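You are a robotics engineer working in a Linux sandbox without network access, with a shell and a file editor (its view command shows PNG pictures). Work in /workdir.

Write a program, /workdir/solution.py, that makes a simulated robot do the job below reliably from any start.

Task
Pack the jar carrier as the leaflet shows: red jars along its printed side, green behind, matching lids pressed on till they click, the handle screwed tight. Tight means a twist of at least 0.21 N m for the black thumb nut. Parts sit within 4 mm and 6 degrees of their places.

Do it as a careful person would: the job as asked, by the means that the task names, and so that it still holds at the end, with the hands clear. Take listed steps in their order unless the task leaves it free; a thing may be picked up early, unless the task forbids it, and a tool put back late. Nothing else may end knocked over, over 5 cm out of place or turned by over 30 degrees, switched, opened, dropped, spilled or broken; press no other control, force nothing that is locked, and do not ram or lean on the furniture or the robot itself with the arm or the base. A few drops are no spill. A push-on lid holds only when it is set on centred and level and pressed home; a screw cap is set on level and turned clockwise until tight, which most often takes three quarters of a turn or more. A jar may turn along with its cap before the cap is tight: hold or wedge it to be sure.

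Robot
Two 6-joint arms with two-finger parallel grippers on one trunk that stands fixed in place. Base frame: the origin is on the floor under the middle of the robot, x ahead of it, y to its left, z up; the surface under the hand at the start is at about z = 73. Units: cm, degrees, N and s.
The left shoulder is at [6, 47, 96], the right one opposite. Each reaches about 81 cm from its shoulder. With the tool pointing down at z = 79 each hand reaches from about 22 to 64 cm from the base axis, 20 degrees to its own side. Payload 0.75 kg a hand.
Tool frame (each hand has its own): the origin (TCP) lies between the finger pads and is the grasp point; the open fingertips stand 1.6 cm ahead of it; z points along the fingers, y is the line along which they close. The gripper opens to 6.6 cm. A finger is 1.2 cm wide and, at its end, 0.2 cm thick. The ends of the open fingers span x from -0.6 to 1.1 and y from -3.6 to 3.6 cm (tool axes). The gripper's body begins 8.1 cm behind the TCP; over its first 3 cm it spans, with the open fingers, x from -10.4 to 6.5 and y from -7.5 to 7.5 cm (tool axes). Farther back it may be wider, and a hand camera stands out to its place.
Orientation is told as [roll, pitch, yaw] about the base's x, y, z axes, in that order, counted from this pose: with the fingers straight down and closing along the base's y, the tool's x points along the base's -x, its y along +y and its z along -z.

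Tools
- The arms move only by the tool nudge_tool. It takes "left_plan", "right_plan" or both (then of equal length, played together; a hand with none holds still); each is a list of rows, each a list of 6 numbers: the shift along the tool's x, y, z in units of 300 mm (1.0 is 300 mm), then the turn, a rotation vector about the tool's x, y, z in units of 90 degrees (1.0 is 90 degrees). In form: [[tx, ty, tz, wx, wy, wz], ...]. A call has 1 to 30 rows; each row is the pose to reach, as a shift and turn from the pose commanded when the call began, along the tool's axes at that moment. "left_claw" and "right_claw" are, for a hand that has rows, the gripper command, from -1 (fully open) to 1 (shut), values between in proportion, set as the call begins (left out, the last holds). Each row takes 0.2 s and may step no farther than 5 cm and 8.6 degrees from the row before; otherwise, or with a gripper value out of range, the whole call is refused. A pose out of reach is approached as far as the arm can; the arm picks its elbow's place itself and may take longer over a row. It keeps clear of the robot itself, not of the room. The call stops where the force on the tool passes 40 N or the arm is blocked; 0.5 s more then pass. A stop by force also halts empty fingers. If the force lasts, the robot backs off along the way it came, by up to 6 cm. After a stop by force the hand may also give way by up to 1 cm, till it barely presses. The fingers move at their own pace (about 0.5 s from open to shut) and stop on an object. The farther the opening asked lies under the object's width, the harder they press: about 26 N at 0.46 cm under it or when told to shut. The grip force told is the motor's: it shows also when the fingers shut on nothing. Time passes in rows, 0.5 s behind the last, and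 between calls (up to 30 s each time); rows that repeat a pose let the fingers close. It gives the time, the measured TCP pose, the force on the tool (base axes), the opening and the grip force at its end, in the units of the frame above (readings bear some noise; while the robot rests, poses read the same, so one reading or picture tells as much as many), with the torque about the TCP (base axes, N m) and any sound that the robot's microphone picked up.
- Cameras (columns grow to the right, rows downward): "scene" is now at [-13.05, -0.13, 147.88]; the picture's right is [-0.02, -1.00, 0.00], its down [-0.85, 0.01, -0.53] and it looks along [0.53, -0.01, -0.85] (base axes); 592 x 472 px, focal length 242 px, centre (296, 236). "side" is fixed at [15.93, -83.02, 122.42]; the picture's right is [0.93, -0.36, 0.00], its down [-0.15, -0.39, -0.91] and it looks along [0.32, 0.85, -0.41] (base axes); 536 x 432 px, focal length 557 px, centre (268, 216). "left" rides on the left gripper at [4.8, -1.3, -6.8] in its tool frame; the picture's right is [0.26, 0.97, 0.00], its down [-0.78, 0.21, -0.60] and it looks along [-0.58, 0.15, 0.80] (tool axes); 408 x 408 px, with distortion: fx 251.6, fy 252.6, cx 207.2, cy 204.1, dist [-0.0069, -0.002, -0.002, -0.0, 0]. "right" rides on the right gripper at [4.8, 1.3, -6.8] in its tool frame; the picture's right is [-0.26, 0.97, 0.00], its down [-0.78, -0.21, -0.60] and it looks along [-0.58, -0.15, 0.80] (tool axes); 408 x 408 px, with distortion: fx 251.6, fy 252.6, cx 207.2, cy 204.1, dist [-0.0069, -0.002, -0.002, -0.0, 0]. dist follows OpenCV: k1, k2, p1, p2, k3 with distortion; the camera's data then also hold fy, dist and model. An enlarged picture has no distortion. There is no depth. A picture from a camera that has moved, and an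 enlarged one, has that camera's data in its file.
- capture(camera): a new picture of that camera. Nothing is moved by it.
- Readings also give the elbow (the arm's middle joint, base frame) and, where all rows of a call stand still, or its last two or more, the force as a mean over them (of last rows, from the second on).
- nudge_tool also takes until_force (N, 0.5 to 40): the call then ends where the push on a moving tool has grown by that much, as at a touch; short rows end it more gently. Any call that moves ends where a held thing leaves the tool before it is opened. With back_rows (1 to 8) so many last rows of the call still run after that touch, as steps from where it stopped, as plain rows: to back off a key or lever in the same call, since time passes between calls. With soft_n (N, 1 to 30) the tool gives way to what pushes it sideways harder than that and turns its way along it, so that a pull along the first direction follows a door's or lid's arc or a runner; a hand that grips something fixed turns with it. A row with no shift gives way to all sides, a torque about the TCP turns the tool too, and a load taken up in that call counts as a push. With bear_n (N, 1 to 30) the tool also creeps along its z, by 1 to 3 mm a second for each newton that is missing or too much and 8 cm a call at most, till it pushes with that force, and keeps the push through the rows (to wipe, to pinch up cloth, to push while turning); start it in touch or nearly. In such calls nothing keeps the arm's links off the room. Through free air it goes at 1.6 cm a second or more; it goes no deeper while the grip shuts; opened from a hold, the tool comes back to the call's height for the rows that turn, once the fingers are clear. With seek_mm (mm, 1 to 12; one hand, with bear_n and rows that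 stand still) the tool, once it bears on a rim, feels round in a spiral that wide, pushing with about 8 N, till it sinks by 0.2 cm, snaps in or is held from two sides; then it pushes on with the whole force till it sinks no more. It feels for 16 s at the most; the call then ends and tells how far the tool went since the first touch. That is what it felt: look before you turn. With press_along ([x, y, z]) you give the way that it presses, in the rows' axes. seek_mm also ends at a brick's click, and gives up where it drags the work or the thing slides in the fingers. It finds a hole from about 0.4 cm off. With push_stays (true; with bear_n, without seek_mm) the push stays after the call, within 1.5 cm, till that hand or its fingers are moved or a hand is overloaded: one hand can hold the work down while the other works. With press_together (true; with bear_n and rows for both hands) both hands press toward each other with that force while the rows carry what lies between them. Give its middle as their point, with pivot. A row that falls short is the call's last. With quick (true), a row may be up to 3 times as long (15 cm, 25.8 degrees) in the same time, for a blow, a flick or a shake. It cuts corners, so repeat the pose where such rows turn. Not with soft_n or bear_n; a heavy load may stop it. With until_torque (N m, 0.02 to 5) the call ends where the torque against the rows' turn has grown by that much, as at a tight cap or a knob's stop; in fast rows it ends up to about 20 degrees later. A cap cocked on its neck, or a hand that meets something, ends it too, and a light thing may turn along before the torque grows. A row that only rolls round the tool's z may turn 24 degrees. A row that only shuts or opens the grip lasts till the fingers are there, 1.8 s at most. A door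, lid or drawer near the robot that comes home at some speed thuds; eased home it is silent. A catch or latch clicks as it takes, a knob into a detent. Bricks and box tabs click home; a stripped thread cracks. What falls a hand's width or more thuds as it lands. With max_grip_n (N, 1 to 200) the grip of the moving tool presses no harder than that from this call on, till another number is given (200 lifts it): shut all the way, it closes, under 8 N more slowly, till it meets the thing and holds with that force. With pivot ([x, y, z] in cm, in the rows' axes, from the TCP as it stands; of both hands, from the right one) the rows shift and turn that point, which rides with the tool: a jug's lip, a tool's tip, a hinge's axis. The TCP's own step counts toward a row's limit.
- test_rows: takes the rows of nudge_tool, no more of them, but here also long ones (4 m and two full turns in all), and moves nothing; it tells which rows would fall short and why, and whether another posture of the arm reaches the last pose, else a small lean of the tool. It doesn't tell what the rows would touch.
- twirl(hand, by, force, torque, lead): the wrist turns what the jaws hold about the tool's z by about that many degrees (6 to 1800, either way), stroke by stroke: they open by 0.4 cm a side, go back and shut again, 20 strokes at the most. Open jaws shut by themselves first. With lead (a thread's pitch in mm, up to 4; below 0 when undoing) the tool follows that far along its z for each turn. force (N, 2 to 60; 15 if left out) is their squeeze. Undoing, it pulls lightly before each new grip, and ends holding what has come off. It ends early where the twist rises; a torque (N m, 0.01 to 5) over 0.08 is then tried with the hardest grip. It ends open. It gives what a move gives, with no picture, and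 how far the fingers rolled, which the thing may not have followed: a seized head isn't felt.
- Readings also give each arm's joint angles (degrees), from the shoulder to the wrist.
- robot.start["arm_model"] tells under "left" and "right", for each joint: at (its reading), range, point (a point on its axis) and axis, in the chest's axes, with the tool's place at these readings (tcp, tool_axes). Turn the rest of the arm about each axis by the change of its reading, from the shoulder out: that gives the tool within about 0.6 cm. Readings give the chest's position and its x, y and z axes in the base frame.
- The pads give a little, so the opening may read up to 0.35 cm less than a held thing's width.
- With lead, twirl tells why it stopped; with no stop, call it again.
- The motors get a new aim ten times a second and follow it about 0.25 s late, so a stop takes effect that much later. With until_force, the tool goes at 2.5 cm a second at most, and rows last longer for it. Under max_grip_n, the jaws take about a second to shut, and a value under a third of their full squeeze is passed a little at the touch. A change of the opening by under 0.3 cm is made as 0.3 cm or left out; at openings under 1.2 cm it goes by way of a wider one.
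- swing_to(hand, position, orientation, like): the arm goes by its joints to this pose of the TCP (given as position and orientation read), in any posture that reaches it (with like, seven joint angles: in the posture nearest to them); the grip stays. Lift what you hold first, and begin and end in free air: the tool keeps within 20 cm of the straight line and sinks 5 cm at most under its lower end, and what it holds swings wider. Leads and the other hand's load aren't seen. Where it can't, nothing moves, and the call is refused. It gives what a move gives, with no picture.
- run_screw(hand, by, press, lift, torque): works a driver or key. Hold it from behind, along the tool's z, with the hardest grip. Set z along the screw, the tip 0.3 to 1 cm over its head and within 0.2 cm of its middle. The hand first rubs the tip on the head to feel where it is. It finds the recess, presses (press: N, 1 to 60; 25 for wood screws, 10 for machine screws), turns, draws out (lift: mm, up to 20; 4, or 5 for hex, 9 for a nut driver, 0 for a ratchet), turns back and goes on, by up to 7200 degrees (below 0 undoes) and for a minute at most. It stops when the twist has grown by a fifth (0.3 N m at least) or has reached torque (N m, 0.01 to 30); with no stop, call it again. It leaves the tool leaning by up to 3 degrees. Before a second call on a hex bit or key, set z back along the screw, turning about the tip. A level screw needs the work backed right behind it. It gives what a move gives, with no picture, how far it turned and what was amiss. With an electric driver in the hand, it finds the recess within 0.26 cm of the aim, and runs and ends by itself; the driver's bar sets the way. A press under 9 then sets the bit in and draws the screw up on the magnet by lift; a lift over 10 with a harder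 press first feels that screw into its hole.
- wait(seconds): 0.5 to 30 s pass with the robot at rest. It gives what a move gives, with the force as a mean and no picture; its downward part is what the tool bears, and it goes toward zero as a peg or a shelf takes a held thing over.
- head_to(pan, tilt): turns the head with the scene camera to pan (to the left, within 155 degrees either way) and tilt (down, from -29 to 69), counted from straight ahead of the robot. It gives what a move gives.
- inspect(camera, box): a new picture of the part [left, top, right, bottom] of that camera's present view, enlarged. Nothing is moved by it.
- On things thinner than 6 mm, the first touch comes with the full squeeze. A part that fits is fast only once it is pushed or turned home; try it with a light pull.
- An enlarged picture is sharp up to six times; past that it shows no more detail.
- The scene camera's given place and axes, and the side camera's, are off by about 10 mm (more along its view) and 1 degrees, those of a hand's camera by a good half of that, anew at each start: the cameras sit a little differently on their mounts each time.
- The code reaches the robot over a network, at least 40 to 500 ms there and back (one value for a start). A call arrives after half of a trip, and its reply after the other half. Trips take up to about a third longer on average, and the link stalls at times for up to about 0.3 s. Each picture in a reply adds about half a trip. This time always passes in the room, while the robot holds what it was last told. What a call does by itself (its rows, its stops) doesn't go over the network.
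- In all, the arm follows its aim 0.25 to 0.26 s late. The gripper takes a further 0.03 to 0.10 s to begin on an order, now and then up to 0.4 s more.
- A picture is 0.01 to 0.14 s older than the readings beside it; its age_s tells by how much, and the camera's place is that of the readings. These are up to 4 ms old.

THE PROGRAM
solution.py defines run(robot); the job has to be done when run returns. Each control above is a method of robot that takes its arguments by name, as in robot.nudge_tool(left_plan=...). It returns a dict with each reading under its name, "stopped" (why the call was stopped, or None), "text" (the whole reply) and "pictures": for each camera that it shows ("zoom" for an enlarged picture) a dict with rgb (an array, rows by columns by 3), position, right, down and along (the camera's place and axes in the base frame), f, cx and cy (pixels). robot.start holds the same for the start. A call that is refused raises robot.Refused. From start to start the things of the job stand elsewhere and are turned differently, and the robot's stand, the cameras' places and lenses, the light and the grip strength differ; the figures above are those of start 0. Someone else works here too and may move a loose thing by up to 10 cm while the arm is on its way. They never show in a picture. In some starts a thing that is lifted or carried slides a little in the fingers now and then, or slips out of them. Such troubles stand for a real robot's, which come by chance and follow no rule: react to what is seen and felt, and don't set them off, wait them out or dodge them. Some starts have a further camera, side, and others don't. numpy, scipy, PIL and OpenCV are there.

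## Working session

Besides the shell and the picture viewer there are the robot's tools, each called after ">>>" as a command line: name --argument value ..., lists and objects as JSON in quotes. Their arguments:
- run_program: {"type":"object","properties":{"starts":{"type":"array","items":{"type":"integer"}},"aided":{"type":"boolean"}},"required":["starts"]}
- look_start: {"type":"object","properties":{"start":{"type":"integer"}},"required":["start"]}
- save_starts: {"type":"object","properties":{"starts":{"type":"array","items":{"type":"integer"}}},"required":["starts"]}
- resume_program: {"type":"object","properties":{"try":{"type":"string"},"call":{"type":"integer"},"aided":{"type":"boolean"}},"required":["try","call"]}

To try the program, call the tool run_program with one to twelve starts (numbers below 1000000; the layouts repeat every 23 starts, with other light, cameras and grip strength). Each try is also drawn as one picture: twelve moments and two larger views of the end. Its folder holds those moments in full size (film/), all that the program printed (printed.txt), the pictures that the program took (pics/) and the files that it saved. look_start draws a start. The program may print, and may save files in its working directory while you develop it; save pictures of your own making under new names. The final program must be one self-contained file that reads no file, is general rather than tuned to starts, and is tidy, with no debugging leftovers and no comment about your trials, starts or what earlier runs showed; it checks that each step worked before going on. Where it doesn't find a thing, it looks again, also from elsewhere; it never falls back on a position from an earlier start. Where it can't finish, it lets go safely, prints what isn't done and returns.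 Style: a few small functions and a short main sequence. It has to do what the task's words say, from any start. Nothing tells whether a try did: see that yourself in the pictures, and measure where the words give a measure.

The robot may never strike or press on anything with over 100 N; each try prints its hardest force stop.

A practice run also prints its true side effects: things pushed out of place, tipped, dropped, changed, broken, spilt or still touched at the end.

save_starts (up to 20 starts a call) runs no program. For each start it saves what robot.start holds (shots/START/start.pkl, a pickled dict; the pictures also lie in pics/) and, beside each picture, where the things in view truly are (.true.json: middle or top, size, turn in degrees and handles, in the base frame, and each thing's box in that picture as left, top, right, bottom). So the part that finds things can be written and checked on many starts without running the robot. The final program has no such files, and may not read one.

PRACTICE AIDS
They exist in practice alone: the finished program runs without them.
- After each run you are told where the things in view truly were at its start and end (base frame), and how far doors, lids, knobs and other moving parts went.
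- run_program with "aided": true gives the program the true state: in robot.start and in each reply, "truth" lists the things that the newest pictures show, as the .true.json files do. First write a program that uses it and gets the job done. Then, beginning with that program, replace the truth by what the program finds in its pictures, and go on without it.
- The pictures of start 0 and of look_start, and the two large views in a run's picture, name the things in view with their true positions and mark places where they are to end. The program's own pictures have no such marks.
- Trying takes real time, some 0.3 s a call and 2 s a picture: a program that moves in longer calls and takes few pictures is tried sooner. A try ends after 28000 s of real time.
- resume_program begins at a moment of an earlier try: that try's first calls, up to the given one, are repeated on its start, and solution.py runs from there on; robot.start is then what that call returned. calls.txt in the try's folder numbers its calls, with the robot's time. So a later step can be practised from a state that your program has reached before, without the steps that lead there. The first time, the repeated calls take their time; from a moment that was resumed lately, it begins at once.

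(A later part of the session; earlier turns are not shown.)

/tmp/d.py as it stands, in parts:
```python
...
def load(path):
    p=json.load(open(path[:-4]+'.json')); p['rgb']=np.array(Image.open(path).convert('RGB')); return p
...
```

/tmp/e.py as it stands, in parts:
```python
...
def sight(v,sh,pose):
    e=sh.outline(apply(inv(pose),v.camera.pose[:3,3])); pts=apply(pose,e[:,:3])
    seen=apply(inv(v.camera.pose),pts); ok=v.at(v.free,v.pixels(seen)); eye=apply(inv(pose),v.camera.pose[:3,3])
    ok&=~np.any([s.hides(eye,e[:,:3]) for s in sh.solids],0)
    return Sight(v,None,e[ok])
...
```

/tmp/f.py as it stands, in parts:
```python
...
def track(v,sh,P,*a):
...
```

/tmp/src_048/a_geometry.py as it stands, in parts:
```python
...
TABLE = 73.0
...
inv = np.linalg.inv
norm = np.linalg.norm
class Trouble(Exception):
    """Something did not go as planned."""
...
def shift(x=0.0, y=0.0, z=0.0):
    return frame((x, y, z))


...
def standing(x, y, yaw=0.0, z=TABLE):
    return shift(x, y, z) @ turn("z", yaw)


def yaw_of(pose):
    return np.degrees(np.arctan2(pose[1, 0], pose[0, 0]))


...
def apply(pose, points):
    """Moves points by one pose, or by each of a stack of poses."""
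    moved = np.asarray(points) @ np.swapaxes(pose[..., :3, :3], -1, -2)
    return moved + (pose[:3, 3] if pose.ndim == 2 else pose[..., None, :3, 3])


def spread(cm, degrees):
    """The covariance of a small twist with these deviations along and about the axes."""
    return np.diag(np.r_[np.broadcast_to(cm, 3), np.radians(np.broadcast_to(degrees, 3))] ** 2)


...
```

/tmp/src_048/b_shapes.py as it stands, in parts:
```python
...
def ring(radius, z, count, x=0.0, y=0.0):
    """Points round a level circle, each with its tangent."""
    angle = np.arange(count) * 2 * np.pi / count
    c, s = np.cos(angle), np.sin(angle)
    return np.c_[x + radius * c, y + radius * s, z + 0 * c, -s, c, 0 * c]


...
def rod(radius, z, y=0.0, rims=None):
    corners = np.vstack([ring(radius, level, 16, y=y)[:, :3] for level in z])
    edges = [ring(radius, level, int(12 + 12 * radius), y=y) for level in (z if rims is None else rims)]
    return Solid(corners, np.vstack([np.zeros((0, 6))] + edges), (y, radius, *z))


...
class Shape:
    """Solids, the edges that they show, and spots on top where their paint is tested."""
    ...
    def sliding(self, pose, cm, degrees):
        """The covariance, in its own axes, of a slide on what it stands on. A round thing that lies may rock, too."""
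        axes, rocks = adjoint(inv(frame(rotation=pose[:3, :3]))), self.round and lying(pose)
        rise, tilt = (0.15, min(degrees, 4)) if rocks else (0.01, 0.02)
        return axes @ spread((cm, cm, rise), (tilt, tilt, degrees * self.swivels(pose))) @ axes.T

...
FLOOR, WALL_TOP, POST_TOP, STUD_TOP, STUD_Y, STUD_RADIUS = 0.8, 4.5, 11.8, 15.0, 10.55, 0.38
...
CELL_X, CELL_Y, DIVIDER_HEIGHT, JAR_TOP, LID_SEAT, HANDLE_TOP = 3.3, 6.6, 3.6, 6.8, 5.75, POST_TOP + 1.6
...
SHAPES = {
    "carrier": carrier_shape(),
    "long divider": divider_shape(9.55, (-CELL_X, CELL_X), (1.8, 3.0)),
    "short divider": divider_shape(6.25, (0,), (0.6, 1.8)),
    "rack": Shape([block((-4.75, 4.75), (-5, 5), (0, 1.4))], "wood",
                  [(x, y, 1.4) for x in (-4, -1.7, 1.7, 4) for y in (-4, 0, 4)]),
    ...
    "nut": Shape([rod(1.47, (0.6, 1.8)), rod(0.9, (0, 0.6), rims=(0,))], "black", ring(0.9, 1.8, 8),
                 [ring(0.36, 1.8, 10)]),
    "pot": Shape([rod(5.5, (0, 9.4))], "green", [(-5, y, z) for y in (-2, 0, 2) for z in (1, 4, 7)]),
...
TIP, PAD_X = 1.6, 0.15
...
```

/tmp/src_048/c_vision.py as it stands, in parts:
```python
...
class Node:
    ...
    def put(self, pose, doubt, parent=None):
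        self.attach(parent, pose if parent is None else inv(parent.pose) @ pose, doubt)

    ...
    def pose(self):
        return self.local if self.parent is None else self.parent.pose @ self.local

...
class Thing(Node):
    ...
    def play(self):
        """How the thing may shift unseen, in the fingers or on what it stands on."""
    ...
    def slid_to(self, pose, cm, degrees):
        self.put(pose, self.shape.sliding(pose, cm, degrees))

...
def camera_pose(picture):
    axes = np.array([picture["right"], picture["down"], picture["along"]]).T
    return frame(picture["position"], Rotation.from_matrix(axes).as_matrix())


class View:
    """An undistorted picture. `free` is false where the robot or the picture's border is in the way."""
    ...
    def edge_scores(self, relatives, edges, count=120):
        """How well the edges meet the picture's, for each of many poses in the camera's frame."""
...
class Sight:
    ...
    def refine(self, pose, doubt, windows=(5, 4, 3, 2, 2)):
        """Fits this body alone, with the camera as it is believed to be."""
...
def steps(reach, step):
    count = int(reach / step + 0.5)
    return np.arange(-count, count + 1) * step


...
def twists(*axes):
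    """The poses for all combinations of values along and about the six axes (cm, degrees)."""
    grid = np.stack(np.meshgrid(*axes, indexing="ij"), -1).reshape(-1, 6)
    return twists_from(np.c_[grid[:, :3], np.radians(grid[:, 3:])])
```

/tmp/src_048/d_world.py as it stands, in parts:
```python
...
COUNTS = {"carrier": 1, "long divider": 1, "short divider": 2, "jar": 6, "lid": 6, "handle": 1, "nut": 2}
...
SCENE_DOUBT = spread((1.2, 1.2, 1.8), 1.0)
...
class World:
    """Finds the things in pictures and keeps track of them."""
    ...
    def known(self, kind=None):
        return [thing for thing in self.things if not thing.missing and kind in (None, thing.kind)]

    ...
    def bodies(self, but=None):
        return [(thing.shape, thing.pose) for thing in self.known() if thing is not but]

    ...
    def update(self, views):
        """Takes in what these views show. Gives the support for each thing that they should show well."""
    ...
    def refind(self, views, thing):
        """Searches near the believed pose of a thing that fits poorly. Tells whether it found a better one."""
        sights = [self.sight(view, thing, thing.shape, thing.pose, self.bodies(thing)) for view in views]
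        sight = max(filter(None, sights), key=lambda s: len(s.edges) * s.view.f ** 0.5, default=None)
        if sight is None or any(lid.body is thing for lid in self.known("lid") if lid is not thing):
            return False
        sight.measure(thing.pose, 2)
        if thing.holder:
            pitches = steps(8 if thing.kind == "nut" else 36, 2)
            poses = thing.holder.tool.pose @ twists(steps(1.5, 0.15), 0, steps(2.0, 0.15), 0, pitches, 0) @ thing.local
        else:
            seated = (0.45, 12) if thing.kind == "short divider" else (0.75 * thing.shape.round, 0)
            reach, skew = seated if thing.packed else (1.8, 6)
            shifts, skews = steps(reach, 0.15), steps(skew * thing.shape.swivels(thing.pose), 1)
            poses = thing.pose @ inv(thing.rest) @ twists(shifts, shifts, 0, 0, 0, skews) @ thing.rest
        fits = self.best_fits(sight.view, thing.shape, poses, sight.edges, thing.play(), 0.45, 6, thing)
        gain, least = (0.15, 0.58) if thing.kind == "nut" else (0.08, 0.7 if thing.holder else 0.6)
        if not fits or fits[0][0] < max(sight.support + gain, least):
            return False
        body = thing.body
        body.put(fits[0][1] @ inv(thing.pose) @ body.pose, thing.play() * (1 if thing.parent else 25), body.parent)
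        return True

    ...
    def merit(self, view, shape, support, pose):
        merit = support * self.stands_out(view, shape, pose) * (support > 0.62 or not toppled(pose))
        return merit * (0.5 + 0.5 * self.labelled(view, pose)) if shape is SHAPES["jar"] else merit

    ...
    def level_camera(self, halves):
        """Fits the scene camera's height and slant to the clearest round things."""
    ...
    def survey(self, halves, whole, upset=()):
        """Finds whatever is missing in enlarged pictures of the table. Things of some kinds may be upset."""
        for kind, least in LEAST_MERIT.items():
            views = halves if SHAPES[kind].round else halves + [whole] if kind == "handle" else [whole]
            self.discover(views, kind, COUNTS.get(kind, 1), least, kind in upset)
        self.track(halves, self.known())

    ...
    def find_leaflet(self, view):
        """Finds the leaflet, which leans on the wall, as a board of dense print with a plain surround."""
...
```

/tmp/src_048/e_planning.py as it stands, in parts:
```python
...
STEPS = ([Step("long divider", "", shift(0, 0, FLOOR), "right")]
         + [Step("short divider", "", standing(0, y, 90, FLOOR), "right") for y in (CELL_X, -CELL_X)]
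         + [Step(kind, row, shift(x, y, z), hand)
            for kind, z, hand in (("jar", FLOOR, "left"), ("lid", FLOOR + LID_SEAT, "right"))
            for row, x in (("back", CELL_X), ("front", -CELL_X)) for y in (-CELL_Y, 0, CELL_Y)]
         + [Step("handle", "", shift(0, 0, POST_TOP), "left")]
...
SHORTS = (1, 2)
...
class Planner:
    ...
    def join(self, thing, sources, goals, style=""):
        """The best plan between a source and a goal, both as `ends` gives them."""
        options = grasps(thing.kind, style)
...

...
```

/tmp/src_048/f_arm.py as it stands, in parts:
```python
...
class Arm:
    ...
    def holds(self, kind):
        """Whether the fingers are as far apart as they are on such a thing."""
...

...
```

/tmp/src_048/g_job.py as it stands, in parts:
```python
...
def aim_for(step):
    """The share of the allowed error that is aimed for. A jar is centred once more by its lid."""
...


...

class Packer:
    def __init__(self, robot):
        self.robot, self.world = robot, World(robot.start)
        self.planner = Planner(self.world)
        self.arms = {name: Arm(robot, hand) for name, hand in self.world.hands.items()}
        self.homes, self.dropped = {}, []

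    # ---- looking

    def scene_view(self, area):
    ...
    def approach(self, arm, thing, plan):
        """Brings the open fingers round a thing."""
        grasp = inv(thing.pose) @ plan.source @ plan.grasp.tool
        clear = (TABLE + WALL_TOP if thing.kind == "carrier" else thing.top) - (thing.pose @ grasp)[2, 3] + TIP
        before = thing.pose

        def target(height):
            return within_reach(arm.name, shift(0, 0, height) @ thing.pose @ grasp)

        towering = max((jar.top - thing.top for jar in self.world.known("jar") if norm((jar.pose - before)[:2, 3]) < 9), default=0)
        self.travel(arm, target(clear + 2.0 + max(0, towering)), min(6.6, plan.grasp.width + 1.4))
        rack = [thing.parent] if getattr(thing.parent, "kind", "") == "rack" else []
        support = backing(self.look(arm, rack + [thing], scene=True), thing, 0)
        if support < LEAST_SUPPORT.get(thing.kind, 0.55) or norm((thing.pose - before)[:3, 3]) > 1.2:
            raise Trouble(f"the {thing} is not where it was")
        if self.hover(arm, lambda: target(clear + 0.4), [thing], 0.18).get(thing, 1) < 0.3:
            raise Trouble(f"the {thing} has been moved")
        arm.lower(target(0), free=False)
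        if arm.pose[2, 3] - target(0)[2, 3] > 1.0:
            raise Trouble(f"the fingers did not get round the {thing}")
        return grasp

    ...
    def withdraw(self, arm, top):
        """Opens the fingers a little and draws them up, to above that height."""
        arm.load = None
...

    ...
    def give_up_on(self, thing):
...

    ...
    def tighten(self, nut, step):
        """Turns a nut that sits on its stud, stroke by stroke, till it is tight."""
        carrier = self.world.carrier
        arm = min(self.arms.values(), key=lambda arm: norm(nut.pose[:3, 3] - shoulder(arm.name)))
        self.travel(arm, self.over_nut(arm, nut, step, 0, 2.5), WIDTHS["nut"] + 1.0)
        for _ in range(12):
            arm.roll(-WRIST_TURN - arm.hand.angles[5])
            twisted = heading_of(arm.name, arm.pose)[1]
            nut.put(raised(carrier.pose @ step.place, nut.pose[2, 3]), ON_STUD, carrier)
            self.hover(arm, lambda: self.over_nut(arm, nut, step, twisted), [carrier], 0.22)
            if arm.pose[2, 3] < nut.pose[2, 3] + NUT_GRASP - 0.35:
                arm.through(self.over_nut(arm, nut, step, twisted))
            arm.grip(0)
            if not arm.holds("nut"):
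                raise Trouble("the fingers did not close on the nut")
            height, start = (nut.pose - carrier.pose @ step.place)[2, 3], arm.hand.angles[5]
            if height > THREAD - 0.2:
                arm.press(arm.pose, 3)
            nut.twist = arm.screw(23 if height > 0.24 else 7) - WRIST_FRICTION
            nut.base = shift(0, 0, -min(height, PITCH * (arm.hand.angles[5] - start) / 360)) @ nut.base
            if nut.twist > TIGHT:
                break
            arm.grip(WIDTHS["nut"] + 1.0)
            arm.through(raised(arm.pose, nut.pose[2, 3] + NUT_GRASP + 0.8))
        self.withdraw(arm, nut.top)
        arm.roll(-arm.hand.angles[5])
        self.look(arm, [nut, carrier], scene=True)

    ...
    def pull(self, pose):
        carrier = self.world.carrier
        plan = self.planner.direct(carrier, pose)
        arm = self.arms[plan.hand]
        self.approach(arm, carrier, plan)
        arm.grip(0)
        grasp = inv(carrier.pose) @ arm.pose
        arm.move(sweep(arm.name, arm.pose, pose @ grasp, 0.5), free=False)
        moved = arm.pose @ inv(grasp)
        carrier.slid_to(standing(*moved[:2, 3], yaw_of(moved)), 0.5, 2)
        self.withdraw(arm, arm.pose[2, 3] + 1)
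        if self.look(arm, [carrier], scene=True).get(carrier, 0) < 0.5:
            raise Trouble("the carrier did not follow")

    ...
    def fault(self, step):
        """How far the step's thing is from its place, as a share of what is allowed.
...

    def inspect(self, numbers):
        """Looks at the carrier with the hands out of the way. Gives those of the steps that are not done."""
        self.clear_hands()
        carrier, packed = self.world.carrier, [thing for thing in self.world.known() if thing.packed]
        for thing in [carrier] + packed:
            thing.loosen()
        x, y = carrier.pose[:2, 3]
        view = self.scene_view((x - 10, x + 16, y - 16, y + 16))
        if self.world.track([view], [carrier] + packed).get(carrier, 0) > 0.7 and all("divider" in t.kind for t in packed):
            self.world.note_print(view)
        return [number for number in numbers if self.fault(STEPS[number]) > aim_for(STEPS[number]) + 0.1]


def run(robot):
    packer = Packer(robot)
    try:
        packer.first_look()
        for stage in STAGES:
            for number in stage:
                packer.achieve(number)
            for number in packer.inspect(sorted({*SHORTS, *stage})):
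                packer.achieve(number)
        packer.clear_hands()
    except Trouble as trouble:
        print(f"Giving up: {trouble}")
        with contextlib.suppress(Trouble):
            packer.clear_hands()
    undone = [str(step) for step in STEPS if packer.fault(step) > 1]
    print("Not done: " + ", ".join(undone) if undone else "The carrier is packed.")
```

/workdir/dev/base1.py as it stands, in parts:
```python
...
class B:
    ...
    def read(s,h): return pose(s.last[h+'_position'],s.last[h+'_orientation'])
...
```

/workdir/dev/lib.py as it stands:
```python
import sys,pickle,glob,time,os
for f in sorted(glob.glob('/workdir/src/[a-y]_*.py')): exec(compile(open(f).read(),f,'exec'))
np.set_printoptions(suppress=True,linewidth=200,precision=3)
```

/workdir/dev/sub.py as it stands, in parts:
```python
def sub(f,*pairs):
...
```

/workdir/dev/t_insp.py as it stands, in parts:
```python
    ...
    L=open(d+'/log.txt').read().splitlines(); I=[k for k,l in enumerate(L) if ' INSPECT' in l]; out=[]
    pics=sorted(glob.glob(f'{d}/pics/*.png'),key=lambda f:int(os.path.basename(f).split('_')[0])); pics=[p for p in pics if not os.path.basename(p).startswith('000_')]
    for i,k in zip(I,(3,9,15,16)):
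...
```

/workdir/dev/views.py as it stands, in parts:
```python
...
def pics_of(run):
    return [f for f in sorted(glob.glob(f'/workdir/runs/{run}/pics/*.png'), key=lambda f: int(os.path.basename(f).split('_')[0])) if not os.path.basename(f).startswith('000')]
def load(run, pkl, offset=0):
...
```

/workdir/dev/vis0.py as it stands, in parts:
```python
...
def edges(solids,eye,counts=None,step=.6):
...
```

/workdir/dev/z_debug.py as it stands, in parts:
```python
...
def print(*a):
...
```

View /tmp/m131.png

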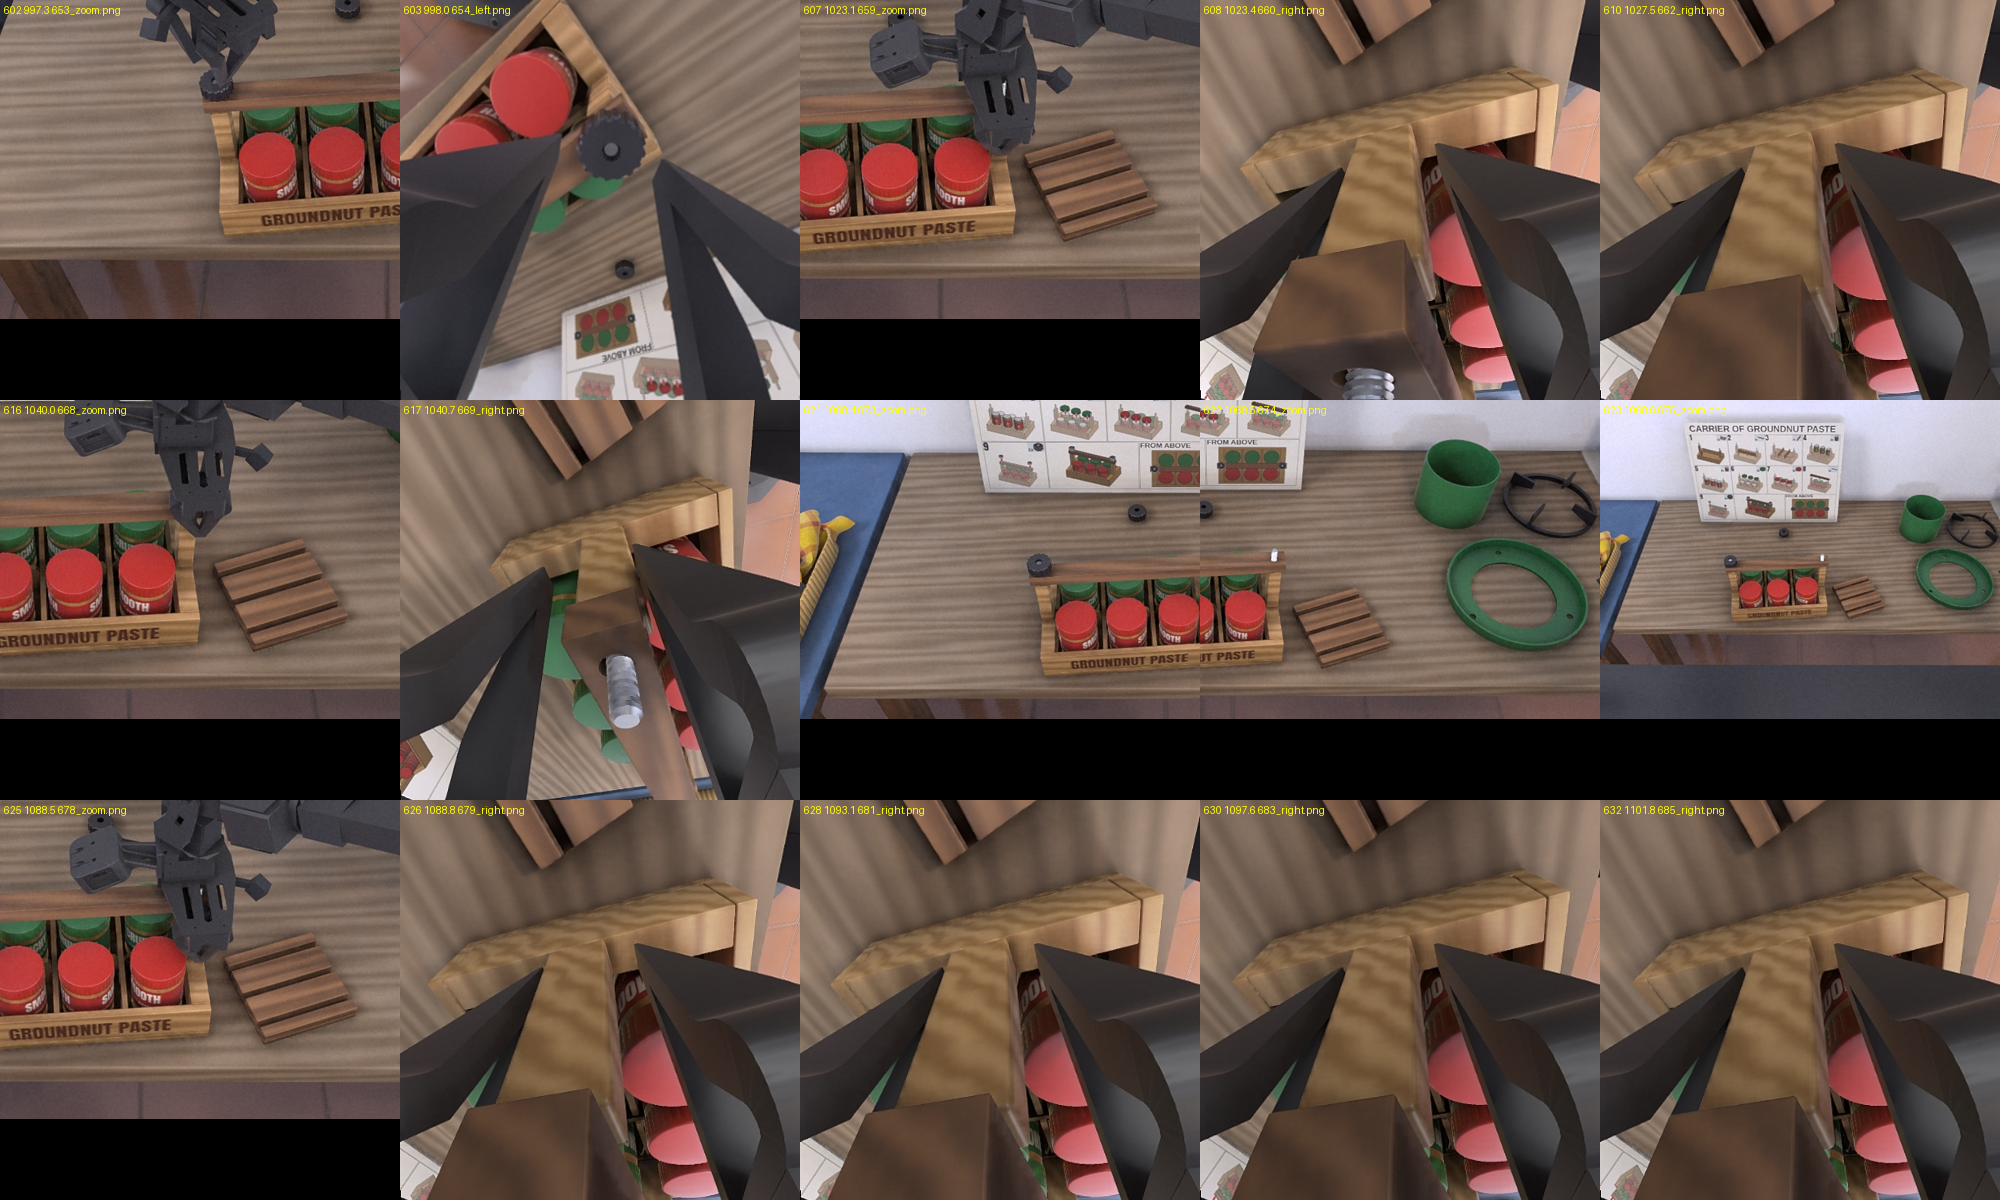

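```bash
cd /workdir; sed -n 86,300p src/e_planning.py
```

```text
    body = np.vstack([np.vstack([corners, skin(corners, 1.1)]) for corners in hulls[2:]])
    return np.vstack([fingers, body]), np.r_[np.full(len(fingers), 0.08), np.full(len(body), 0.4)]


def gaps_to(bodies, points, needs=0.0):
    """For each body and each row of points, the least gap between them, up to NEAR."""
    gaps, needs = np.full((len(bodies), len(points)), NEAR), np.broadcast_to(needs, points.shape[:2])
    rows, columns = np.nonzero(points[..., 2] < TABLE + STUD_TOP + 2 * NEAR)
    points, needs = points[rows, columns], needs[rows, columns]
    for gap, (shape, pose) in zip(gaps, bodies):
        corners = apply(pose, shape.corners)
        low, high = corners.min(0) - NEAR - 0.4, corners.max(0) + NEAR + 0.4
        near = np.flatnonzero(points[:, 2] < high[2])
        near = near[(np.abs(2 * points[near] - low - high) < high - low)[:, :2].all(1)]
        local, measure = apply(inv(pose), points[near]), Solid.distances if toppled(pose) else Solid.gaps
        np.minimum.at(gap, rows[near], np.min([measure(solid, local) for solid in shape.solids], 0).clip(0) - needs[near])
    return gaps


@functools.cache
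def gripper_solids(hand, width):
    return [Solid(corners) for corners in gripper_hulls(hand, width)]


def gripper_gaps(bodies, hand, width, tools):
    """For each body and each tool pose, the room to spare between the two. The studs are too thin to be
    met by the gripper's points, so they are tested against its solids."""
    points, needs = gripper_points(hand, round(width, 1))
    gaps = gaps_to(bodies, apply(tools, points), needs)
    for gap, (shape, pose) in zip(gaps, bodies):
        if shape is SHAPES["carrier"]:
            studs = apply(inv(tools) @ pose, STUD_AXES)
            for solid in gripper_solids(hand, round(width, 1)):
                np.minimum(gap, solid.distances(studs).min(1) - STUD_RADIUS - 0.3, out=gap)
    return gaps


@contextlib.contextmanager
def supposing(thing, pose, gone=()):
    """For a while, the thing is believed to have this pose and the others to be gone."""
    base = thing.base
    thing.base = thing.local @ inv(thing.pose) @ pose @ inv(thing.local) @ base
    for other in gone:
        other.lost = True
    try:
        yield
    finally:
        thing.base = base
        for other in gone:
            other.lost = False


def heading_of(hand, tool):
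    """The direction of the arm, and how far the gripper is turned from it."""
    wrist = wrist_reach(hand, tool)
    arm = np.degrees(np.arctan2(wrist[..., 1], wrist[..., 0]))
    return arm, (np.degrees(np.arctan2(-tool[..., 0, 1], tool[..., 1, 1])) - arm + 180) % 360 - 180


def overreach(hand, tool):
    """How far the wrist lies beyond its reach, measured level. The elbow can't sink as low as the shoulder."""
    wrist = wrist_reach(hand, tool)
    stretched = np.sqrt((REACH ** 2 - wrist[..., 2] ** 2).clip(0))
    bent = LOW_ELBOW[0] + np.sqrt((FOREARM ** 2 - (wrist[..., 2] - LOW_ELBOW[1]).clip(None, 0) ** 2).clip(0))
    return norm(wrist[..., :2], axis=-1) - np.minimum(stretched, bent)


def within_reach(hand, tool):
    """The same pose, drawn level toward the shoulder if it is out of reach."""
    outward = wrist_reach(hand, tool)[:2]
    return shift(*(-max(0.0, overreach(hand, tool)) * outward / norm(outward))) @ tool


def eased(hand, tool):
    """The same pose, stood up about the TCP as far as it takes to keep the wrist from locking."""
    x, y, _ = wrist_reach(hand, tool)
    tips = twists_from(np.radians(np.arange(0, 40, 2))[:, None] * (0, 0, 0, -y, x, 0) / np.hypot(x, y))
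    tools = frame(tool[:3, 3]) @ tips @ frame(rotation=tool[:3, :3])
    return tools[wrist_ease(hand, tools).clip(None, -2).argmax()]


def raised(pose, z):
    return shift(0, 0, z - pose[2, 3]) @ pose


def sweep(hand, start, end, step):
    """Poses after `start` up to `end`, about `step` cm apart, with the wrist on a straight line."""
    headings = [sum(heading_of(hand, pose)) for pose in (start, end)]
    first, last = (turn("z", -heading) @ frame(rotation=pose[:3, :3]) for heading, pose in zip(headings, (start, end)))
    bend = untwist(inv(first) @ last)
    count = int(max(norm(end[:3, 3] - start[:3, 3]) / step, abs(headings[1] - headings[0]) / (2.2 * step),
                    np.degrees(norm(bend)) / (2 * step))) + 1
    poses = []
    for share in np.arange(1, count + 1) / count:
        wrist = shoulder(hand) + (1 - share) * wrist_reach(hand, start) + share * wrist_reach(hand, end)
        heading = (1 - share) * headings[0] + share * headings[1]
        poses.append(frame(wrist) @ turn("z", heading) @ first @ twist(share * bend) @ shift(0, 0, WRIST))
    return poses


def swing(hand, start, end, step):
    """Poses after `start` up to `end`, with all joints turning evenly."""
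    first, last = joints_for(hand, start), joints_for(hand, end)
    count = int(np.abs((last - first) * (2, 2, 2, 1, 1, 1)).max() / (2.2 * step)) + 1
    return [joint_frames(hand, angles)[-1] for angles in np.linspace(first, last, count + 1)[1:]]


def off_stand(points):
    """How far the points are clear of the robot's own stand."""
    return norm((points[..., ::2] - STAND_EDGE).clip(0), axis=-1) - 3


class Planner:
    """Chooses grasps, paths and places from what the world is believed to be."""

    def __init__(self, world):
        self.world = world

    def costs(self, hand, tools, widths, bodies, lift, slack):
        """How awkward each tool pose is, if it is to be left straight upward by `lift`."""
        beyond = np.maximum(overreach(hand, tools), overreach(hand, shift(0, 0, lift) @ tools))
        twisted, ease = np.abs(heading_of(hand, tools)[1]), wrist_ease(hand, tools)
        askew = np.abs(tools[:, 2, 1])
        costs = ramp(beyond, -3.1, 0) ** 2 + (twisted / 110) ** 2 + 2 * ramp(-ease, -10, 0) + 12 * askew ** 2
        costs[(beyond > slack) | (twisted > 140) | (ease < -15 * slack) | (tools[:, 2, 2] > -0.5)] = NEVER
        for width in set(widths[costs < NEVER]):
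            rows = np.flatnonzero((costs < NEVER) & (widths == width))
            points, needs = gripper_points(hand, round(width, 1))
            points = apply(tools[rows], points)
            height = points[..., 2] - TABLE
            gaps = np.vstack([gripper_gaps(bodies, hand, width, tools[rows]), height[:, needs > 0.1].min(1) - 0.5,
                              off_stand(points).min(1)]).clip(None, NEAR)
            foreign = (1.5 - self.world.ground_at(points)).clip(0, 4) * ramp(-height, -22, -6) * (self.world.inboard(points) > 2)
            costs[rows] += np.where(gaps < -slack, NEVER, 0.8 / (gaps.clip(0) + 0.15) - 0.8 / (NEAR + 0.15)).sum(0)
            costs[rows] += foreign.max(1) + 3 * (2.5 - self.world.before_leaflet(points).min(1)).clip(0, 4)
            costs[rows] += NEVER * (askew[rows] > 0.3) * (height.min(1) < 0.2)
        return costs

    def stance_costs(self, hand, thing, pose, options, room, slack=0.0):
        """For each grasp, the cost of the best stance of the thing at this pose, and that stance."""
        poses = stances(thing.kind, pose)
        tools = np.vstack([poses @ grasp.tool for grasp in options])
        widths = np.repeat([min(6.6, grasp.width + room) for grasp in options], len(poses))
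        with supposing(thing, pose):
            bodies = self.world.bodies(thing if thing.shape.round else None)
        lift = LIFTS[thing.kind] if self.in_carrier(pose) else min(3.0, LIFTS[thing.kind])
        costs = self.costs(hand, tools, widths, bodies, lift, slack).reshape(len(options), -1)
        return costs.min(1), poses[costs.argmin(1)]

    def as_held(self, thing, goal):
        """The cost of the best stance at the goal for a thing that a hand holds, and that stance."""
        grasp = Grasp(inv(thing.local), thing.holder.width + 0.15, 0)
        (cost,), (pose,) = self.stance_costs(thing.holder.name, thing, goal, [grasp], 0.8, slack=0.3)
        return cost, pose

    def in_carrier(self, pose):
        return (np.abs(apply(inv(self.world.carrier.pose), pose[:3, 3])[:2]) < (7.15, 11.45)).all()

    def ends(self, thing, pose, room, style=""):
        return {hand: self.stance_costs(hand, thing, pose, grasps(thing.kind, style), room) for hand in SIDE}

    def join(self, thing, sources, goals, style=""):
        """The best plan between a source and a goal, both as `ends` gives them."""
        options = grasps(thing.kind, style)
        return best(Plan(grasp.cost + sources[hand][0][k] + goals[hand][0][k], hand, grasp, sources[hand][1][k],
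                         goals[hand][1][k]) for hand in sources for k, grasp in enumerate(options))

    def direct(self, thing, goal):
        style = "upright" if thing.kind == "nut" and self.in_carrier(goal) else ""
        return self.join(thing, self.ends(thing, thing.pose, 1.4, style), self.ends(thing, goal, 0.8, style), style)

    def grip_cost(self, thing, pose):
        return min(costs.min() for costs, _ in self.ends(thing, pose, 1.4).values())

    def left_at(self, plan, thing, pose):
        """The plan, with what it costs to take the thing on from this pose."""
        return plan._replace(cost=plan.cost + 2 * self.grip_cost(thing, pose) + self.crowding(thing, pose))

    def dragging(self, lid):
        """The best plan to draw a lid nearer with a fingertip."""
        goals = [shift(*offset) @ lid.pose for radius in (3, 5) for offset in ring(radius, 0, 12)[:, :3]]
        sources = self.ends(lid, lid.pose, 0, "drag")
        return best(self.left_at(self.join(lid, sources, self.ends(lid, goal, 0, "drag"), "drag"), lid, goal) for goal in goals)

    def tipping(self, handle):
        """The best plan to tilt the handle off its edge, and the pose into which it will fall from there."""
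        plans, sources, rest = [], self.ends(handle, handle.pose, 1.4, "side"), handle.rest
        for across, along, yaw, way in itertools.product((-10, -5, 0, 5, 10), (-5, 0, 5), (-35, 0, 35), (-1, 1)):
            edge = handle.pose @ inv(rest) @ standing(across, along, yaw, 0)
            goal = edge @ shift(0, 0, 0.5) @ turn("y", 48 * way) @ shift(-0.8 - 0.8 * way) @ rest
            with supposing(handle, goal, [handle]):
                plan = self.join(handle, sources, self.ends(handle, goal, 1.0, "side"), "side")
            plans.append((self.left_at(plan, handle, edge @ shift(1.1 * way)), edge @ shift(1.1 * way)))
        return min(plans, key=lambda pair: pair[0].cost)

    def crowding(self, thing, pose):
        """What it costs that a thing at this pose comes near to others or to the end of the bare table."""
        points = apply(pose, thing.shape.skin)
        gap = gaps_to(self.world.bodies(thing), points[None]).min()
        return 8 * ramp(-gap, -1.2, 0) + NEVER * (gap < 0.1) + np.clip(2 - self.world.ground_at(points), 0, 4).mean()

    def righting(self, thing):
        """The best plan to stand a toppled round thing up, or else to lay it on its side where that can be done.
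        One that is upside down may have to be brought to a roomy spot first."""
        plans, sources, shape = [], self.ends(thing, thing.pose, 1.4, "side"), thing.shape
        hand = min(SIDE, key=lambda name: sources[name][0].min())
        for spot in self.free_spots(thing, hand, hand, [], 8):
            upright = self.ends(thing, spot, 1.4, "side")
            plans.append(self.join(thing, sources, upright, "side"))
            for pose in spot @ twists(0, 0, 0, 0, 0, range(0, 360, 45)) @ shift(-shape.height / 2) @ shape.on_side:
                laid = self.ends(thing, pose, 1.4, "side")
                plan, rest = self.join(thing, sources, laid, "side"), self.join(thing, laid, upright, "side")
                plans.append(plan._replace(cost=plan.cost + rest.cost + self.crowding(thing, pose) + 5))
            if not lying(thing.pose):
                plan = self.join(thing, sources, self.ends(thing, spot @ shape.on_head, 1.4, "side"), "side")
```

```bash
cd /workdir; sed -n '/def route/,$p' src/e_planning.py; sed -n 1,18p src/e_planning.py
```

```text
    def route(self, hand, start, end, width, load=None, step=3.0):
        """Legs of poses from `start` up, across and down to `end`, as low as is safe."""
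        bodies, points = self.world.bodies(load), gripper_points(hand, round(width, 1))[0]
        carried = apply(load.local, load.shape.skin) if load else points[:1]
        points, lowest = np.vstack([points, carried]), min(start[2, 3], end[2, 3])
        for z in np.r_[np.arange(lowest, TABLE + 26, 1.5), TABLE + 26]:
            first, last = (within_reach(hand, raised(pose, max(z, pose[2, 3]))) for pose in (start, end))
            across = np.array([first] + self.crossing(hand, first, last, 1.5, points))
            away = norm(across[:, None, :2, 3] - [start[:2, 3], end[:2, 3]], axis=2).min(1)
            across[:, 2, 3] -= (0.5 if load else 2.5) * ramp(away, 1, 7)
            swept = apply(across, points)
            room = np.vstack([gripper_gaps(bodies, hand, width, across), gaps_to(bodies, apply(across, carried)),
                              swept[..., 2].min(1) - TABLE, off_stand(swept).min(1) + 0.9]).min(0)
            foreign = (self.world.ground_at(swept) < 0) & (swept[..., 2] < TABLE + 12) & (self.world.inboard(swept) > 2)
            if (room >= 0.9 + 0.9 * ramp(away, 0, 6)).all() and not foreign[away > 6].any():
                break
        legs = (sweep(hand, start, first, step), self.crossing(hand, first, last, step, points), sweep(hand, last, end, step))
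        return [leg for leg, origin in zip(legs, (start, first, last)) if norm(leg[-1] - origin) > 0.05]

# ---------------------------------------------------------------- planning

REACH, NEAR, NEVER = 59.6, 2.0, 1e3
STAND_EDGE = 15, 81
LOW_ELBOW = UPPER_ARM * turn("z", 10.3)[:2, 0]
WIDTHS = {"jar": 5.0, "lid": 5.2, "nut": 2.94, "handle": 2.2, "long divider": 0.5, "short divider": 0.5}
LIFTS = {"carrier": 3.0, "long divider": 12.0, "short divider": 5.5, "jar": 6.0, "lid": 3.0, "handle": 4.5, "nut": 3.0}
LEAN_GAINS = {"long divider": 4.7, "short divider": 6.0, "jar": 9.0, "lid": 8.0, "handle": 6.0, "nut": 0.0}
CRAMPED_GAINS = {"jar": -0.5, "lid": 4.0}
LEANS = (0, 8, 15, 21, 27, 33, 38, 43, 48)
SIDE_LEANS = (42, 48, 54, 65, 78, 90, 105, 120, 132)
FLAT_LEANS = (10, 25, 36, 41, 45, 49, 53)
LOWS = {"jar": (4.0, 4.4), "lid": (0.25,), "nut": (0.55,)}
Grasp = namedtuple("Grasp", "tool width cost")
Plan = namedtuple("Plan", "cost hand grasp source goal")
NO_PLAN = Plan(NEVER, None, None, None, None)
```

```bash
cd /workdir; export OMP_NUM_THREADS=1 OPENBLAS_NUM_THREADS=1; sed -n 28,46p src/e_planning.py; cat > /tmp/g.py <<'E'
exec(open('/workdir/dev/lib.py').read())
import json
from PIL import Image
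run=sys.argv[1]; D=f'/workdir/runs/{run}/'
calls=[l.split() for l in open(D+'calls.txt')]
pc=[c for c in calls if c[3] in('capture','inspect')]
k=sorted(f for f in glob.glob(D+'pics/*.png') if not os.path.basename(f).startswith('000'))
def pic(f):
    p=json.load(open(f[:-4]+'.json')); p['rgb']=np.array(Image.open(f).convert('RGB')); return p
start=pickle.load(open('/workdir/shots/131/start.pkl','rb'))
w=World(start); w.scene.put(camera_pose(pic(k[0])),SCENE_DOUBT)
halves=[View(pic(f),w.scene) for f in k[1:3]]; whole=View(pic(k[3]),w.scene)
w.level_camera(halves); w.find_leaflet(whole); w.survey(halves,whole)
# lone inspects = stage inspections
idx=[i for i,c in enumerate(pc) if c[3]=='inspect' and calls[int(c[0])-2][3]!='inspect' and (int(c[0])==len(calls) or calls[int(c[0])][3] not in('capture','inspect'))]
print([(pc[i][0],os.path.basename(k[i])) for i in idx])
c=w.carrier; kinds={q:list(w.known(q)) for q in COUNTS}; T=[]
for st in STEPS[:16]:
    t=kinds[st.kind].pop(); t.packed=True; T.append(t)
for t in w.known('nut')+w.known('rack'): t.lost=True
for i in idx[-3:]:
    v=View(pic(k[i]),w.scene); T[15].lost=(i==idx[-3])
    ctr=v.camera.pose[:3,3]+v.camera.pose[:3,2]*(77-v.camera.pose[2,3])/v.camera.pose[2,2]
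    lids=np.vstack([np.c_[apply(st.place,SHAPES['lid'].edges[:,:3]),SHAPES['lid'].edges[:,3:]] for st in STEPS[9:15]]); lids=lids[lids[:,2]>7.5]
    P=standing(*ctr[:2])@twists(steps(8,.25),steps(3,.25),0,0,0,steps(24,1.5))
    best=P[v.edge_scores(inv(v.camera.pose)@P,np.vstack([lids,SHAPES['carrier'].edges[SHAPES['carrier'].edges[:,0]<-7]])).argmax()]
    c.slid_to(best,0.4,2)
    for t,st in zip(T,STEPS):
        if st.kind=='lid':
            j=[u for u in T[3:9] if norm((u.pose-c.pose@st.place)[:2,3])<1][0]; t.put(j.pose@shift(0,0,LID_SEAT),spread(0.03,(0.3,0.3,0)),j)
        else: t.put(c.pose@st.place,t.play(),c)
    s=w.track([v],[c]+[t for t in T if not t.lost]); s=w.update([v])
    print(pc[i][0],'carrier',c.pose[:2,3],round(yaw_of(c.pose),1),'%.2f'%s.get(c,0),' '.join('(%.2f %.2f)'%tuple((inv(c.pose@st.place)@t.pose)[:2,3]) for t,st in zip(T[9:15],STEPS[9:15])))
E
python3 /tmp/g.py 048_start128
```

```text
        return f"{self.row} {self.kind}".strip()


STEPS = ([Step("long divider", "", shift(0, 0, FLOOR), "right")]
         + [Step("short divider", "", standing(0, y, 90, FLOOR), "right") for y in (CELL_X, -CELL_X)]
         + [Step(kind, row, shift(x, y, z), hand)
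            for kind, z, hand in (("jar", FLOOR, "left"), ("lid", FLOOR + LID_SEAT, "right"))
            for row, x in (("back", CELL_X), ("front", -CELL_X)) for y in (-CELL_Y, 0, CELL_Y)]
         + [Step("handle", "", shift(0, 0, POST_TOP), "left")]
         + [Step("nut", "", shift(0, STUD_Y * side, HANDLE_TOP), hand) for hand, side in SIDE.items()])
SHORTS = (1, 2)
STAGES = (range(0, 3), range(3, 9), range(9, 15), range(15, 16), range(16, 18))


def pinch(x, y, low, heading, lean):
    """The tool's pose with its fingertips about (x, y), reaching down to `low`, and leaning toward the heading."""
    height = low + 0.6 * np.cos(np.radians(lean)) + 0.48 * abs(np.sin(np.radians(lean)))
    return standing(x, y, heading, height) @ turn("y", -lean) @ DOWN @ shift(-PAD_X, 0, 0.6 - TIP)

[('150', '178_zoom.png'), ('292', '331_zoom.png'), ('475', '521_zoom.png'), ('502', '549_zoom.png'), ('759', '815_zoom.png')]
475 carrier [48.377 -3.014] 6.0 0.21 (0.00 -0.00) (0.00 0.00) (0.00 0.00) (0.00 0.00) (0.00 0.00) (0.00 -0.00)
502 carrier [56.877  1.236] 4.5 0.19 (0.00 0.00) (0.00 -0.00) (0.00 -0.00) (0.00 0.00) (0.00 0.00) (0.00 -0.00)
759 carrier [47.877 -1.014] 3.0 0.20 (-0.00 0.00) (0.00 0.00) (0.00 0.00) (-0.00 0.00) (-0.00 -0.00) (0.00 0.00)
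```

```bash
cd /workdir; export OMP_NUM_THREADS=1 OPENBLAS_NUM_THREADS=1; sed -i 's/P=standing(\*ctr\[:2\])@twists(steps(8,.25),steps(3,.25),0,0,0,steps(24,1.5))/P=standing(42,4)@twists(steps(6,.25),steps(10,.25),0,0,0,steps(18,1.5))/' /tmp/g.py; python3 /tmp/g.py 048_start128
```

```text
[('150', '178_zoom.png'), ('292', '331_zoom.png'), ('475', '521_zoom.png'), ('502', '549_zoom.png'), ('759', '815_zoom.png')]
475 carrier [41.001  2.757] 4.2 0.90 (0.13 0.02) (-0.00 0.10) (-0.00 -0.08) (0.02 -0.14) (-0.01 0.11) (-0.04 0.08)
502 carrier [40.999  2.752] 4.2 0.90 (0.13 0.02) (-0.01 0.10) (0.00 -0.08) (0.02 -0.13) (-0.02 0.12) (-0.04 0.08)
759 carrier [40.768  5.251] -1.1 0.88 (0.38 0.08) (0.04 0.11) (-0.09 -0.09) (0.00 0.00) (-0.06 0.10) (-0.14 0.07)
```

```bash
cd /workdir; export OMP_NUM_THREADS=1 OPENBLAS_NUM_THREADS=1; dev/par.sh dev/t_survey.py > /tmp/survey_old.txt; python3 - <<'E'
exec(open('dev/sub.py').read())
sub('src/b_shapes.py','[ring(0.36, 1.8, 10)]','[ring(0.41, 1.8, 18)]')
sub('src/d_world.py','''            pitches = steps(8 if thing.kind == "nut" else 36, 2)
            poses = thing.holder.tool.pose @ twists(steps(1.5, 0.15), 0, steps(2.0, 0.15), 0, pitches, 0) @ thing.local
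''','''            across, along, pitch = (0.3, 1.2, 0) if thing.kind == "nut" else (1.5, 2.0, 36)
            slides = twists(steps(across, 0.15), 0, steps(along, 0.15), 0, steps(pitch, 2), 0)
            poses = thing.holder.tool.pose @ slides @ thing.local
''')
sub('src/g_job.py','''class Packer:
''','''def crest(thing, tool):
    """The height that the fingers have to clear on their way to and from a grasp."""
    if thing.kind != "carrier":
        return thing.top
    return TABLE + (HANDLE_TOP if tool[2, 3] > TABLE + WALL_TOP + 2 else WALL_TOP)


class Packer:
''','''        clear = (TABLE + WALL_TOP if thing.kind == "carrier" else thing.top) - (thing.pose @ grasp)[2, 3] + TIP
''','''        clear = crest(thing, thing.pose @ grasp) - (thing.pose @ grasp)[2, 3] + TIP
''','''        self.withdraw(arm, arm.pose[2, 3] + 1)
''','''        self.withdraw(arm, crest(carrier, arm.pose) + 0.8)
''','''            if not arm.holds("nut"):
                raise Trouble("the fingers did not close on the nut")
''','''            if not arm.holds("nut"):
                self.give_up_on(nut)
                raise Trouble("the nut is not on its stud")
''','''    def inspect(self, numbers):
        """Looks at the carrier with the hands out of the way. Gives those of the steps that are not done."""
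''','''    def inspect(self, numbers):
        """Looks at the carrier with the hands out of the way. Gives those of the steps that are not done,
        and the steps of any lids that have been pushed aside since."""
''','''        return [number for number in numbers if self.fault(STEPS[number]) > aim_for(STEPS[number]) + 0.1]
''','''        return [number for number, step in enumerate(STEPS)
                if number in numbers and self.fault(step) > aim_for(step) + 0.1
                or step.kind == "lid" and 0.9 < self.fault(step) < 2]
''','packer.inspect(sorted({*SHORTS, *stage}))','packer.inspect({*SHORTS, *stage})')
E
dev/par.sh dev/t_survey.py > /tmp/survey_new.txt; paste -d'\n' /tmp/survey_old.txt /tmp/survey_new.txt | sed 's/carri.*nut/nut/' | cut -c1-150
```

```text
0 21 off [ .4 -1.2] rot -.5 worst .09 lid col 0 14.9 s | nut .98
0 21 off [ .4 -1.2] rot -.5 worst .09 lid col 0 14.6 s | nut .87
1 21 off [-.8 -1.2] rot -.1 worst .09 handle col 0 14.4 s | nut .97
1 21 off [-.8 -1.2] rot -.1 worst .09 handle col 0 14.7 s | nut .86
2 21 off [-.3  1.7] rot 1.0 worst .08 jar col 0 14.2 s | nut .95
2 21 off [-.3  1.7] rot 1.0 worst .08 jar col 0 14.4 s | nut .86
3 21 off [-. -1.] rot -.8 worst .08 jar col 0 13.8 s | nut .97
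3 21 off [-. -1.] rot -.8 worst .08 jar col 0 13.3 s | nut .93
4 21 off [-1.4 -1.4] rot -1.2 worst .09 lid col 0 14.1 s | nut .95
4 21 off [-1.4 -1.4] rot -1.2 worst .09 lid col 0 12.8 s | nut .94
5 21 off [-.8  .7] rot -.3 worst .08 lid col 0 13.9 s | nut .97
5 21 off [-.8  .7] rot -.3 worst .08 lid col 0 14.5 s | nut .94
6 21 off [ .5 -.2] rot .9 worst .11 lid col 0 14.5 s | nut .95
6 21 off [ .5 -.2] rot .9 worst .11 lid col 0 14.6 s | nut .86
7 21 off [-.9 -2.3] rot -.8 worst .08 handle col 0 13.7 s | nut .95
7 21 off [-.9 -2.3] rot -.8 worst .07 handle col 0 13.7 s | nut .88
8 21 off [-.  -.1] rot -.3 worst .07 jar col 0 13.9 s | nut .95
8 21 off [-.  -.1] rot -.3 worst .07 jar col 0 14.2 s | nut .84
9 21 off [ .7 -1. ] rot -.2 worst .12 handle col 0 15.1 s | nut .97
9 21 off [ .7 -1. ] rot -.2 worst .12 handle col 0 15.5 s | nut .84
10 21 off [-1.4 -.6] rot -.4 worst .09 lid col 0 14.1 s | nut .98
10 21 off [-1.4 -.6] rot -.4 worst .09 lid col 0 14.4 s | nut .94
11 21 off [-1.1  .2] rot -.4 worst .08 jar col 0 14.3 s | nut .93
11 21 off [-1.1  .2] rot -.4 worst .08 jar col 0 14.5 s | nut .90
12 21 off [2.2 .3] rot .2 worst .08 handle col 0 14.6 s | nut .95
12 21 off [2.2 .3] rot .2 worst .08 handle col 0 15.4 s | nut .86
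13 21 off [-.2  .1] rot .1 worst .06 handle col 0 14.8 s | nut .85
13 21 off [-.2  .1] rot .1 worst .06 handle col 0 14.2 s | nut .82
14 21 off [-.1 -.3] rot .2 worst .09 handle col 0 14.7 s | nut 1.00
14 21 off [-.1 -.2] rot .2 worst .09 handle col 0 13.8 s | nut .94
15 21 off [-.5 -1.2] rot -.4 worst .08 jar col 0 13.2 s | nut .90
15 21 off [-.5 -1.1] rot -.4 worst .08 jar col 0 14.7 s | nut .84
16 21 off [-.   1.4] rot .7 worst .08 lid col 0 14.3 s | nut .95
16 21 off [-.   1.4] rot .7 worst .08 lid col 0 14.3 s | nut .87
17 21 off [-2.4  .5] rot 1.0 worst .07 nut .93
17 21 off [-2.4  .5] rot 1.0 worst .07 nut .96
18 21 off [ .4 -2.2] rot -1.0 worst .07 lid col 0 14.1 s | nut .97
18 21 off [ .4 -2.2] rot -1.0 worst .08 lid col 0 14.3 s | nut .87
19 21 off [-.5  .9] rot .6 worst .07 handle col 0 14.1 s | nut .93
19 21 off [-.5  .9] rot .6 worst .07 handle col 0 14.7 s | nut .87
```

```bash
cd /workdir; export OMP_NUM_THREADS=1 OPENBLAS_NUM_THREADS=1; cat > /tmp/h.py <<'E'
exec(open('dev/tools.py').read())
for n in map(int,sys.argv[1:]):
    L,w,V=load(n); w.level_camera(V[:2]); w.survey(V[:2],V[2]); out=[]
    for rh,nh in ((0.36,10),(0.41,10),(0.41,12),(0.40,14),(0.41,18)):
        sh=Shape([rod(1.47, (0.6, 1.8)), rod(0.9, (0, 0.6), rims=(0,))], "black", ring(0.9, 1.8, 8),[ring(rh, 1.8, nh)]); r=[]
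        for t in w.known('nut'):
            b=0
            for v in V[:2]:
                s=w.sight(v,None,sh,t.pose,w.bodies(t))
                if s and s.share>0.2:
                    p=s.refine(t.pose,sh.sliding(t.pose,0.5,3)); t.lost=True; b=max(b,w.merit(v,sh,s.support,p)); t.lost=False
            r.append(b)
        out.append(min(r))
    print(n,np.round(out,2))
E
python3 /tmp/h.py 0 2 6 8 > /tmp/o1 & python3 /tmp/h.py 9 12 13 15 >/tmp/o2; wait; cat /tmp/o1 /tmp/o2; python3 /tmp/f.py "((1.47,0.41,12),(1.47,0.40,14))"
```

```text
0 [0.98 0.9  0.9  0.89 0.87]
2 [0.95 0.9  0.87 0.91 0.86]
6 [0.95 0.9  0.87 0.88 0.86]
8 [0.95 0.89 0.86 0.86 0.84]
9 [0.97 0.9  0.87 0.88 0.84]
12 [0.95 0.87 0.86 0.88 0.86]
13 [0.88 0.85 0.84 0.84 0.82]
15 [0.9  0.85 0.86 0.88 0.84]
(1.47, 0.41, 12) support 0.69 z 2.18
    (0.3, 0) slide 0 rms [0.07 0.02 0.11] |z|>0.4: 0 |x|>0.3: 0 of 120 max [0.17 0.06 0.27]
    (0.3, 0) slide 0.7 rms [0.08 0.02 0.13] |z|>0.4: 1 |x|>0.3: 0 of 120 max [0.27 0.06 0.53]
(1.47, 0.4, 14) support 0.69 z 2.16
    (0.3, 0) slide 0 rms [0.07 0.02 0.09] |z|>0.4: 0 |x|>0.3: 0 of 120 max [0.17 0.05 0.27]
    (0.3, 0) slide 0.7 rms [0.07 0.02 0.11] |z|>0.4: 0 |x|>0.3: 0 of 120 max [0.17 0.05 0.28]
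```

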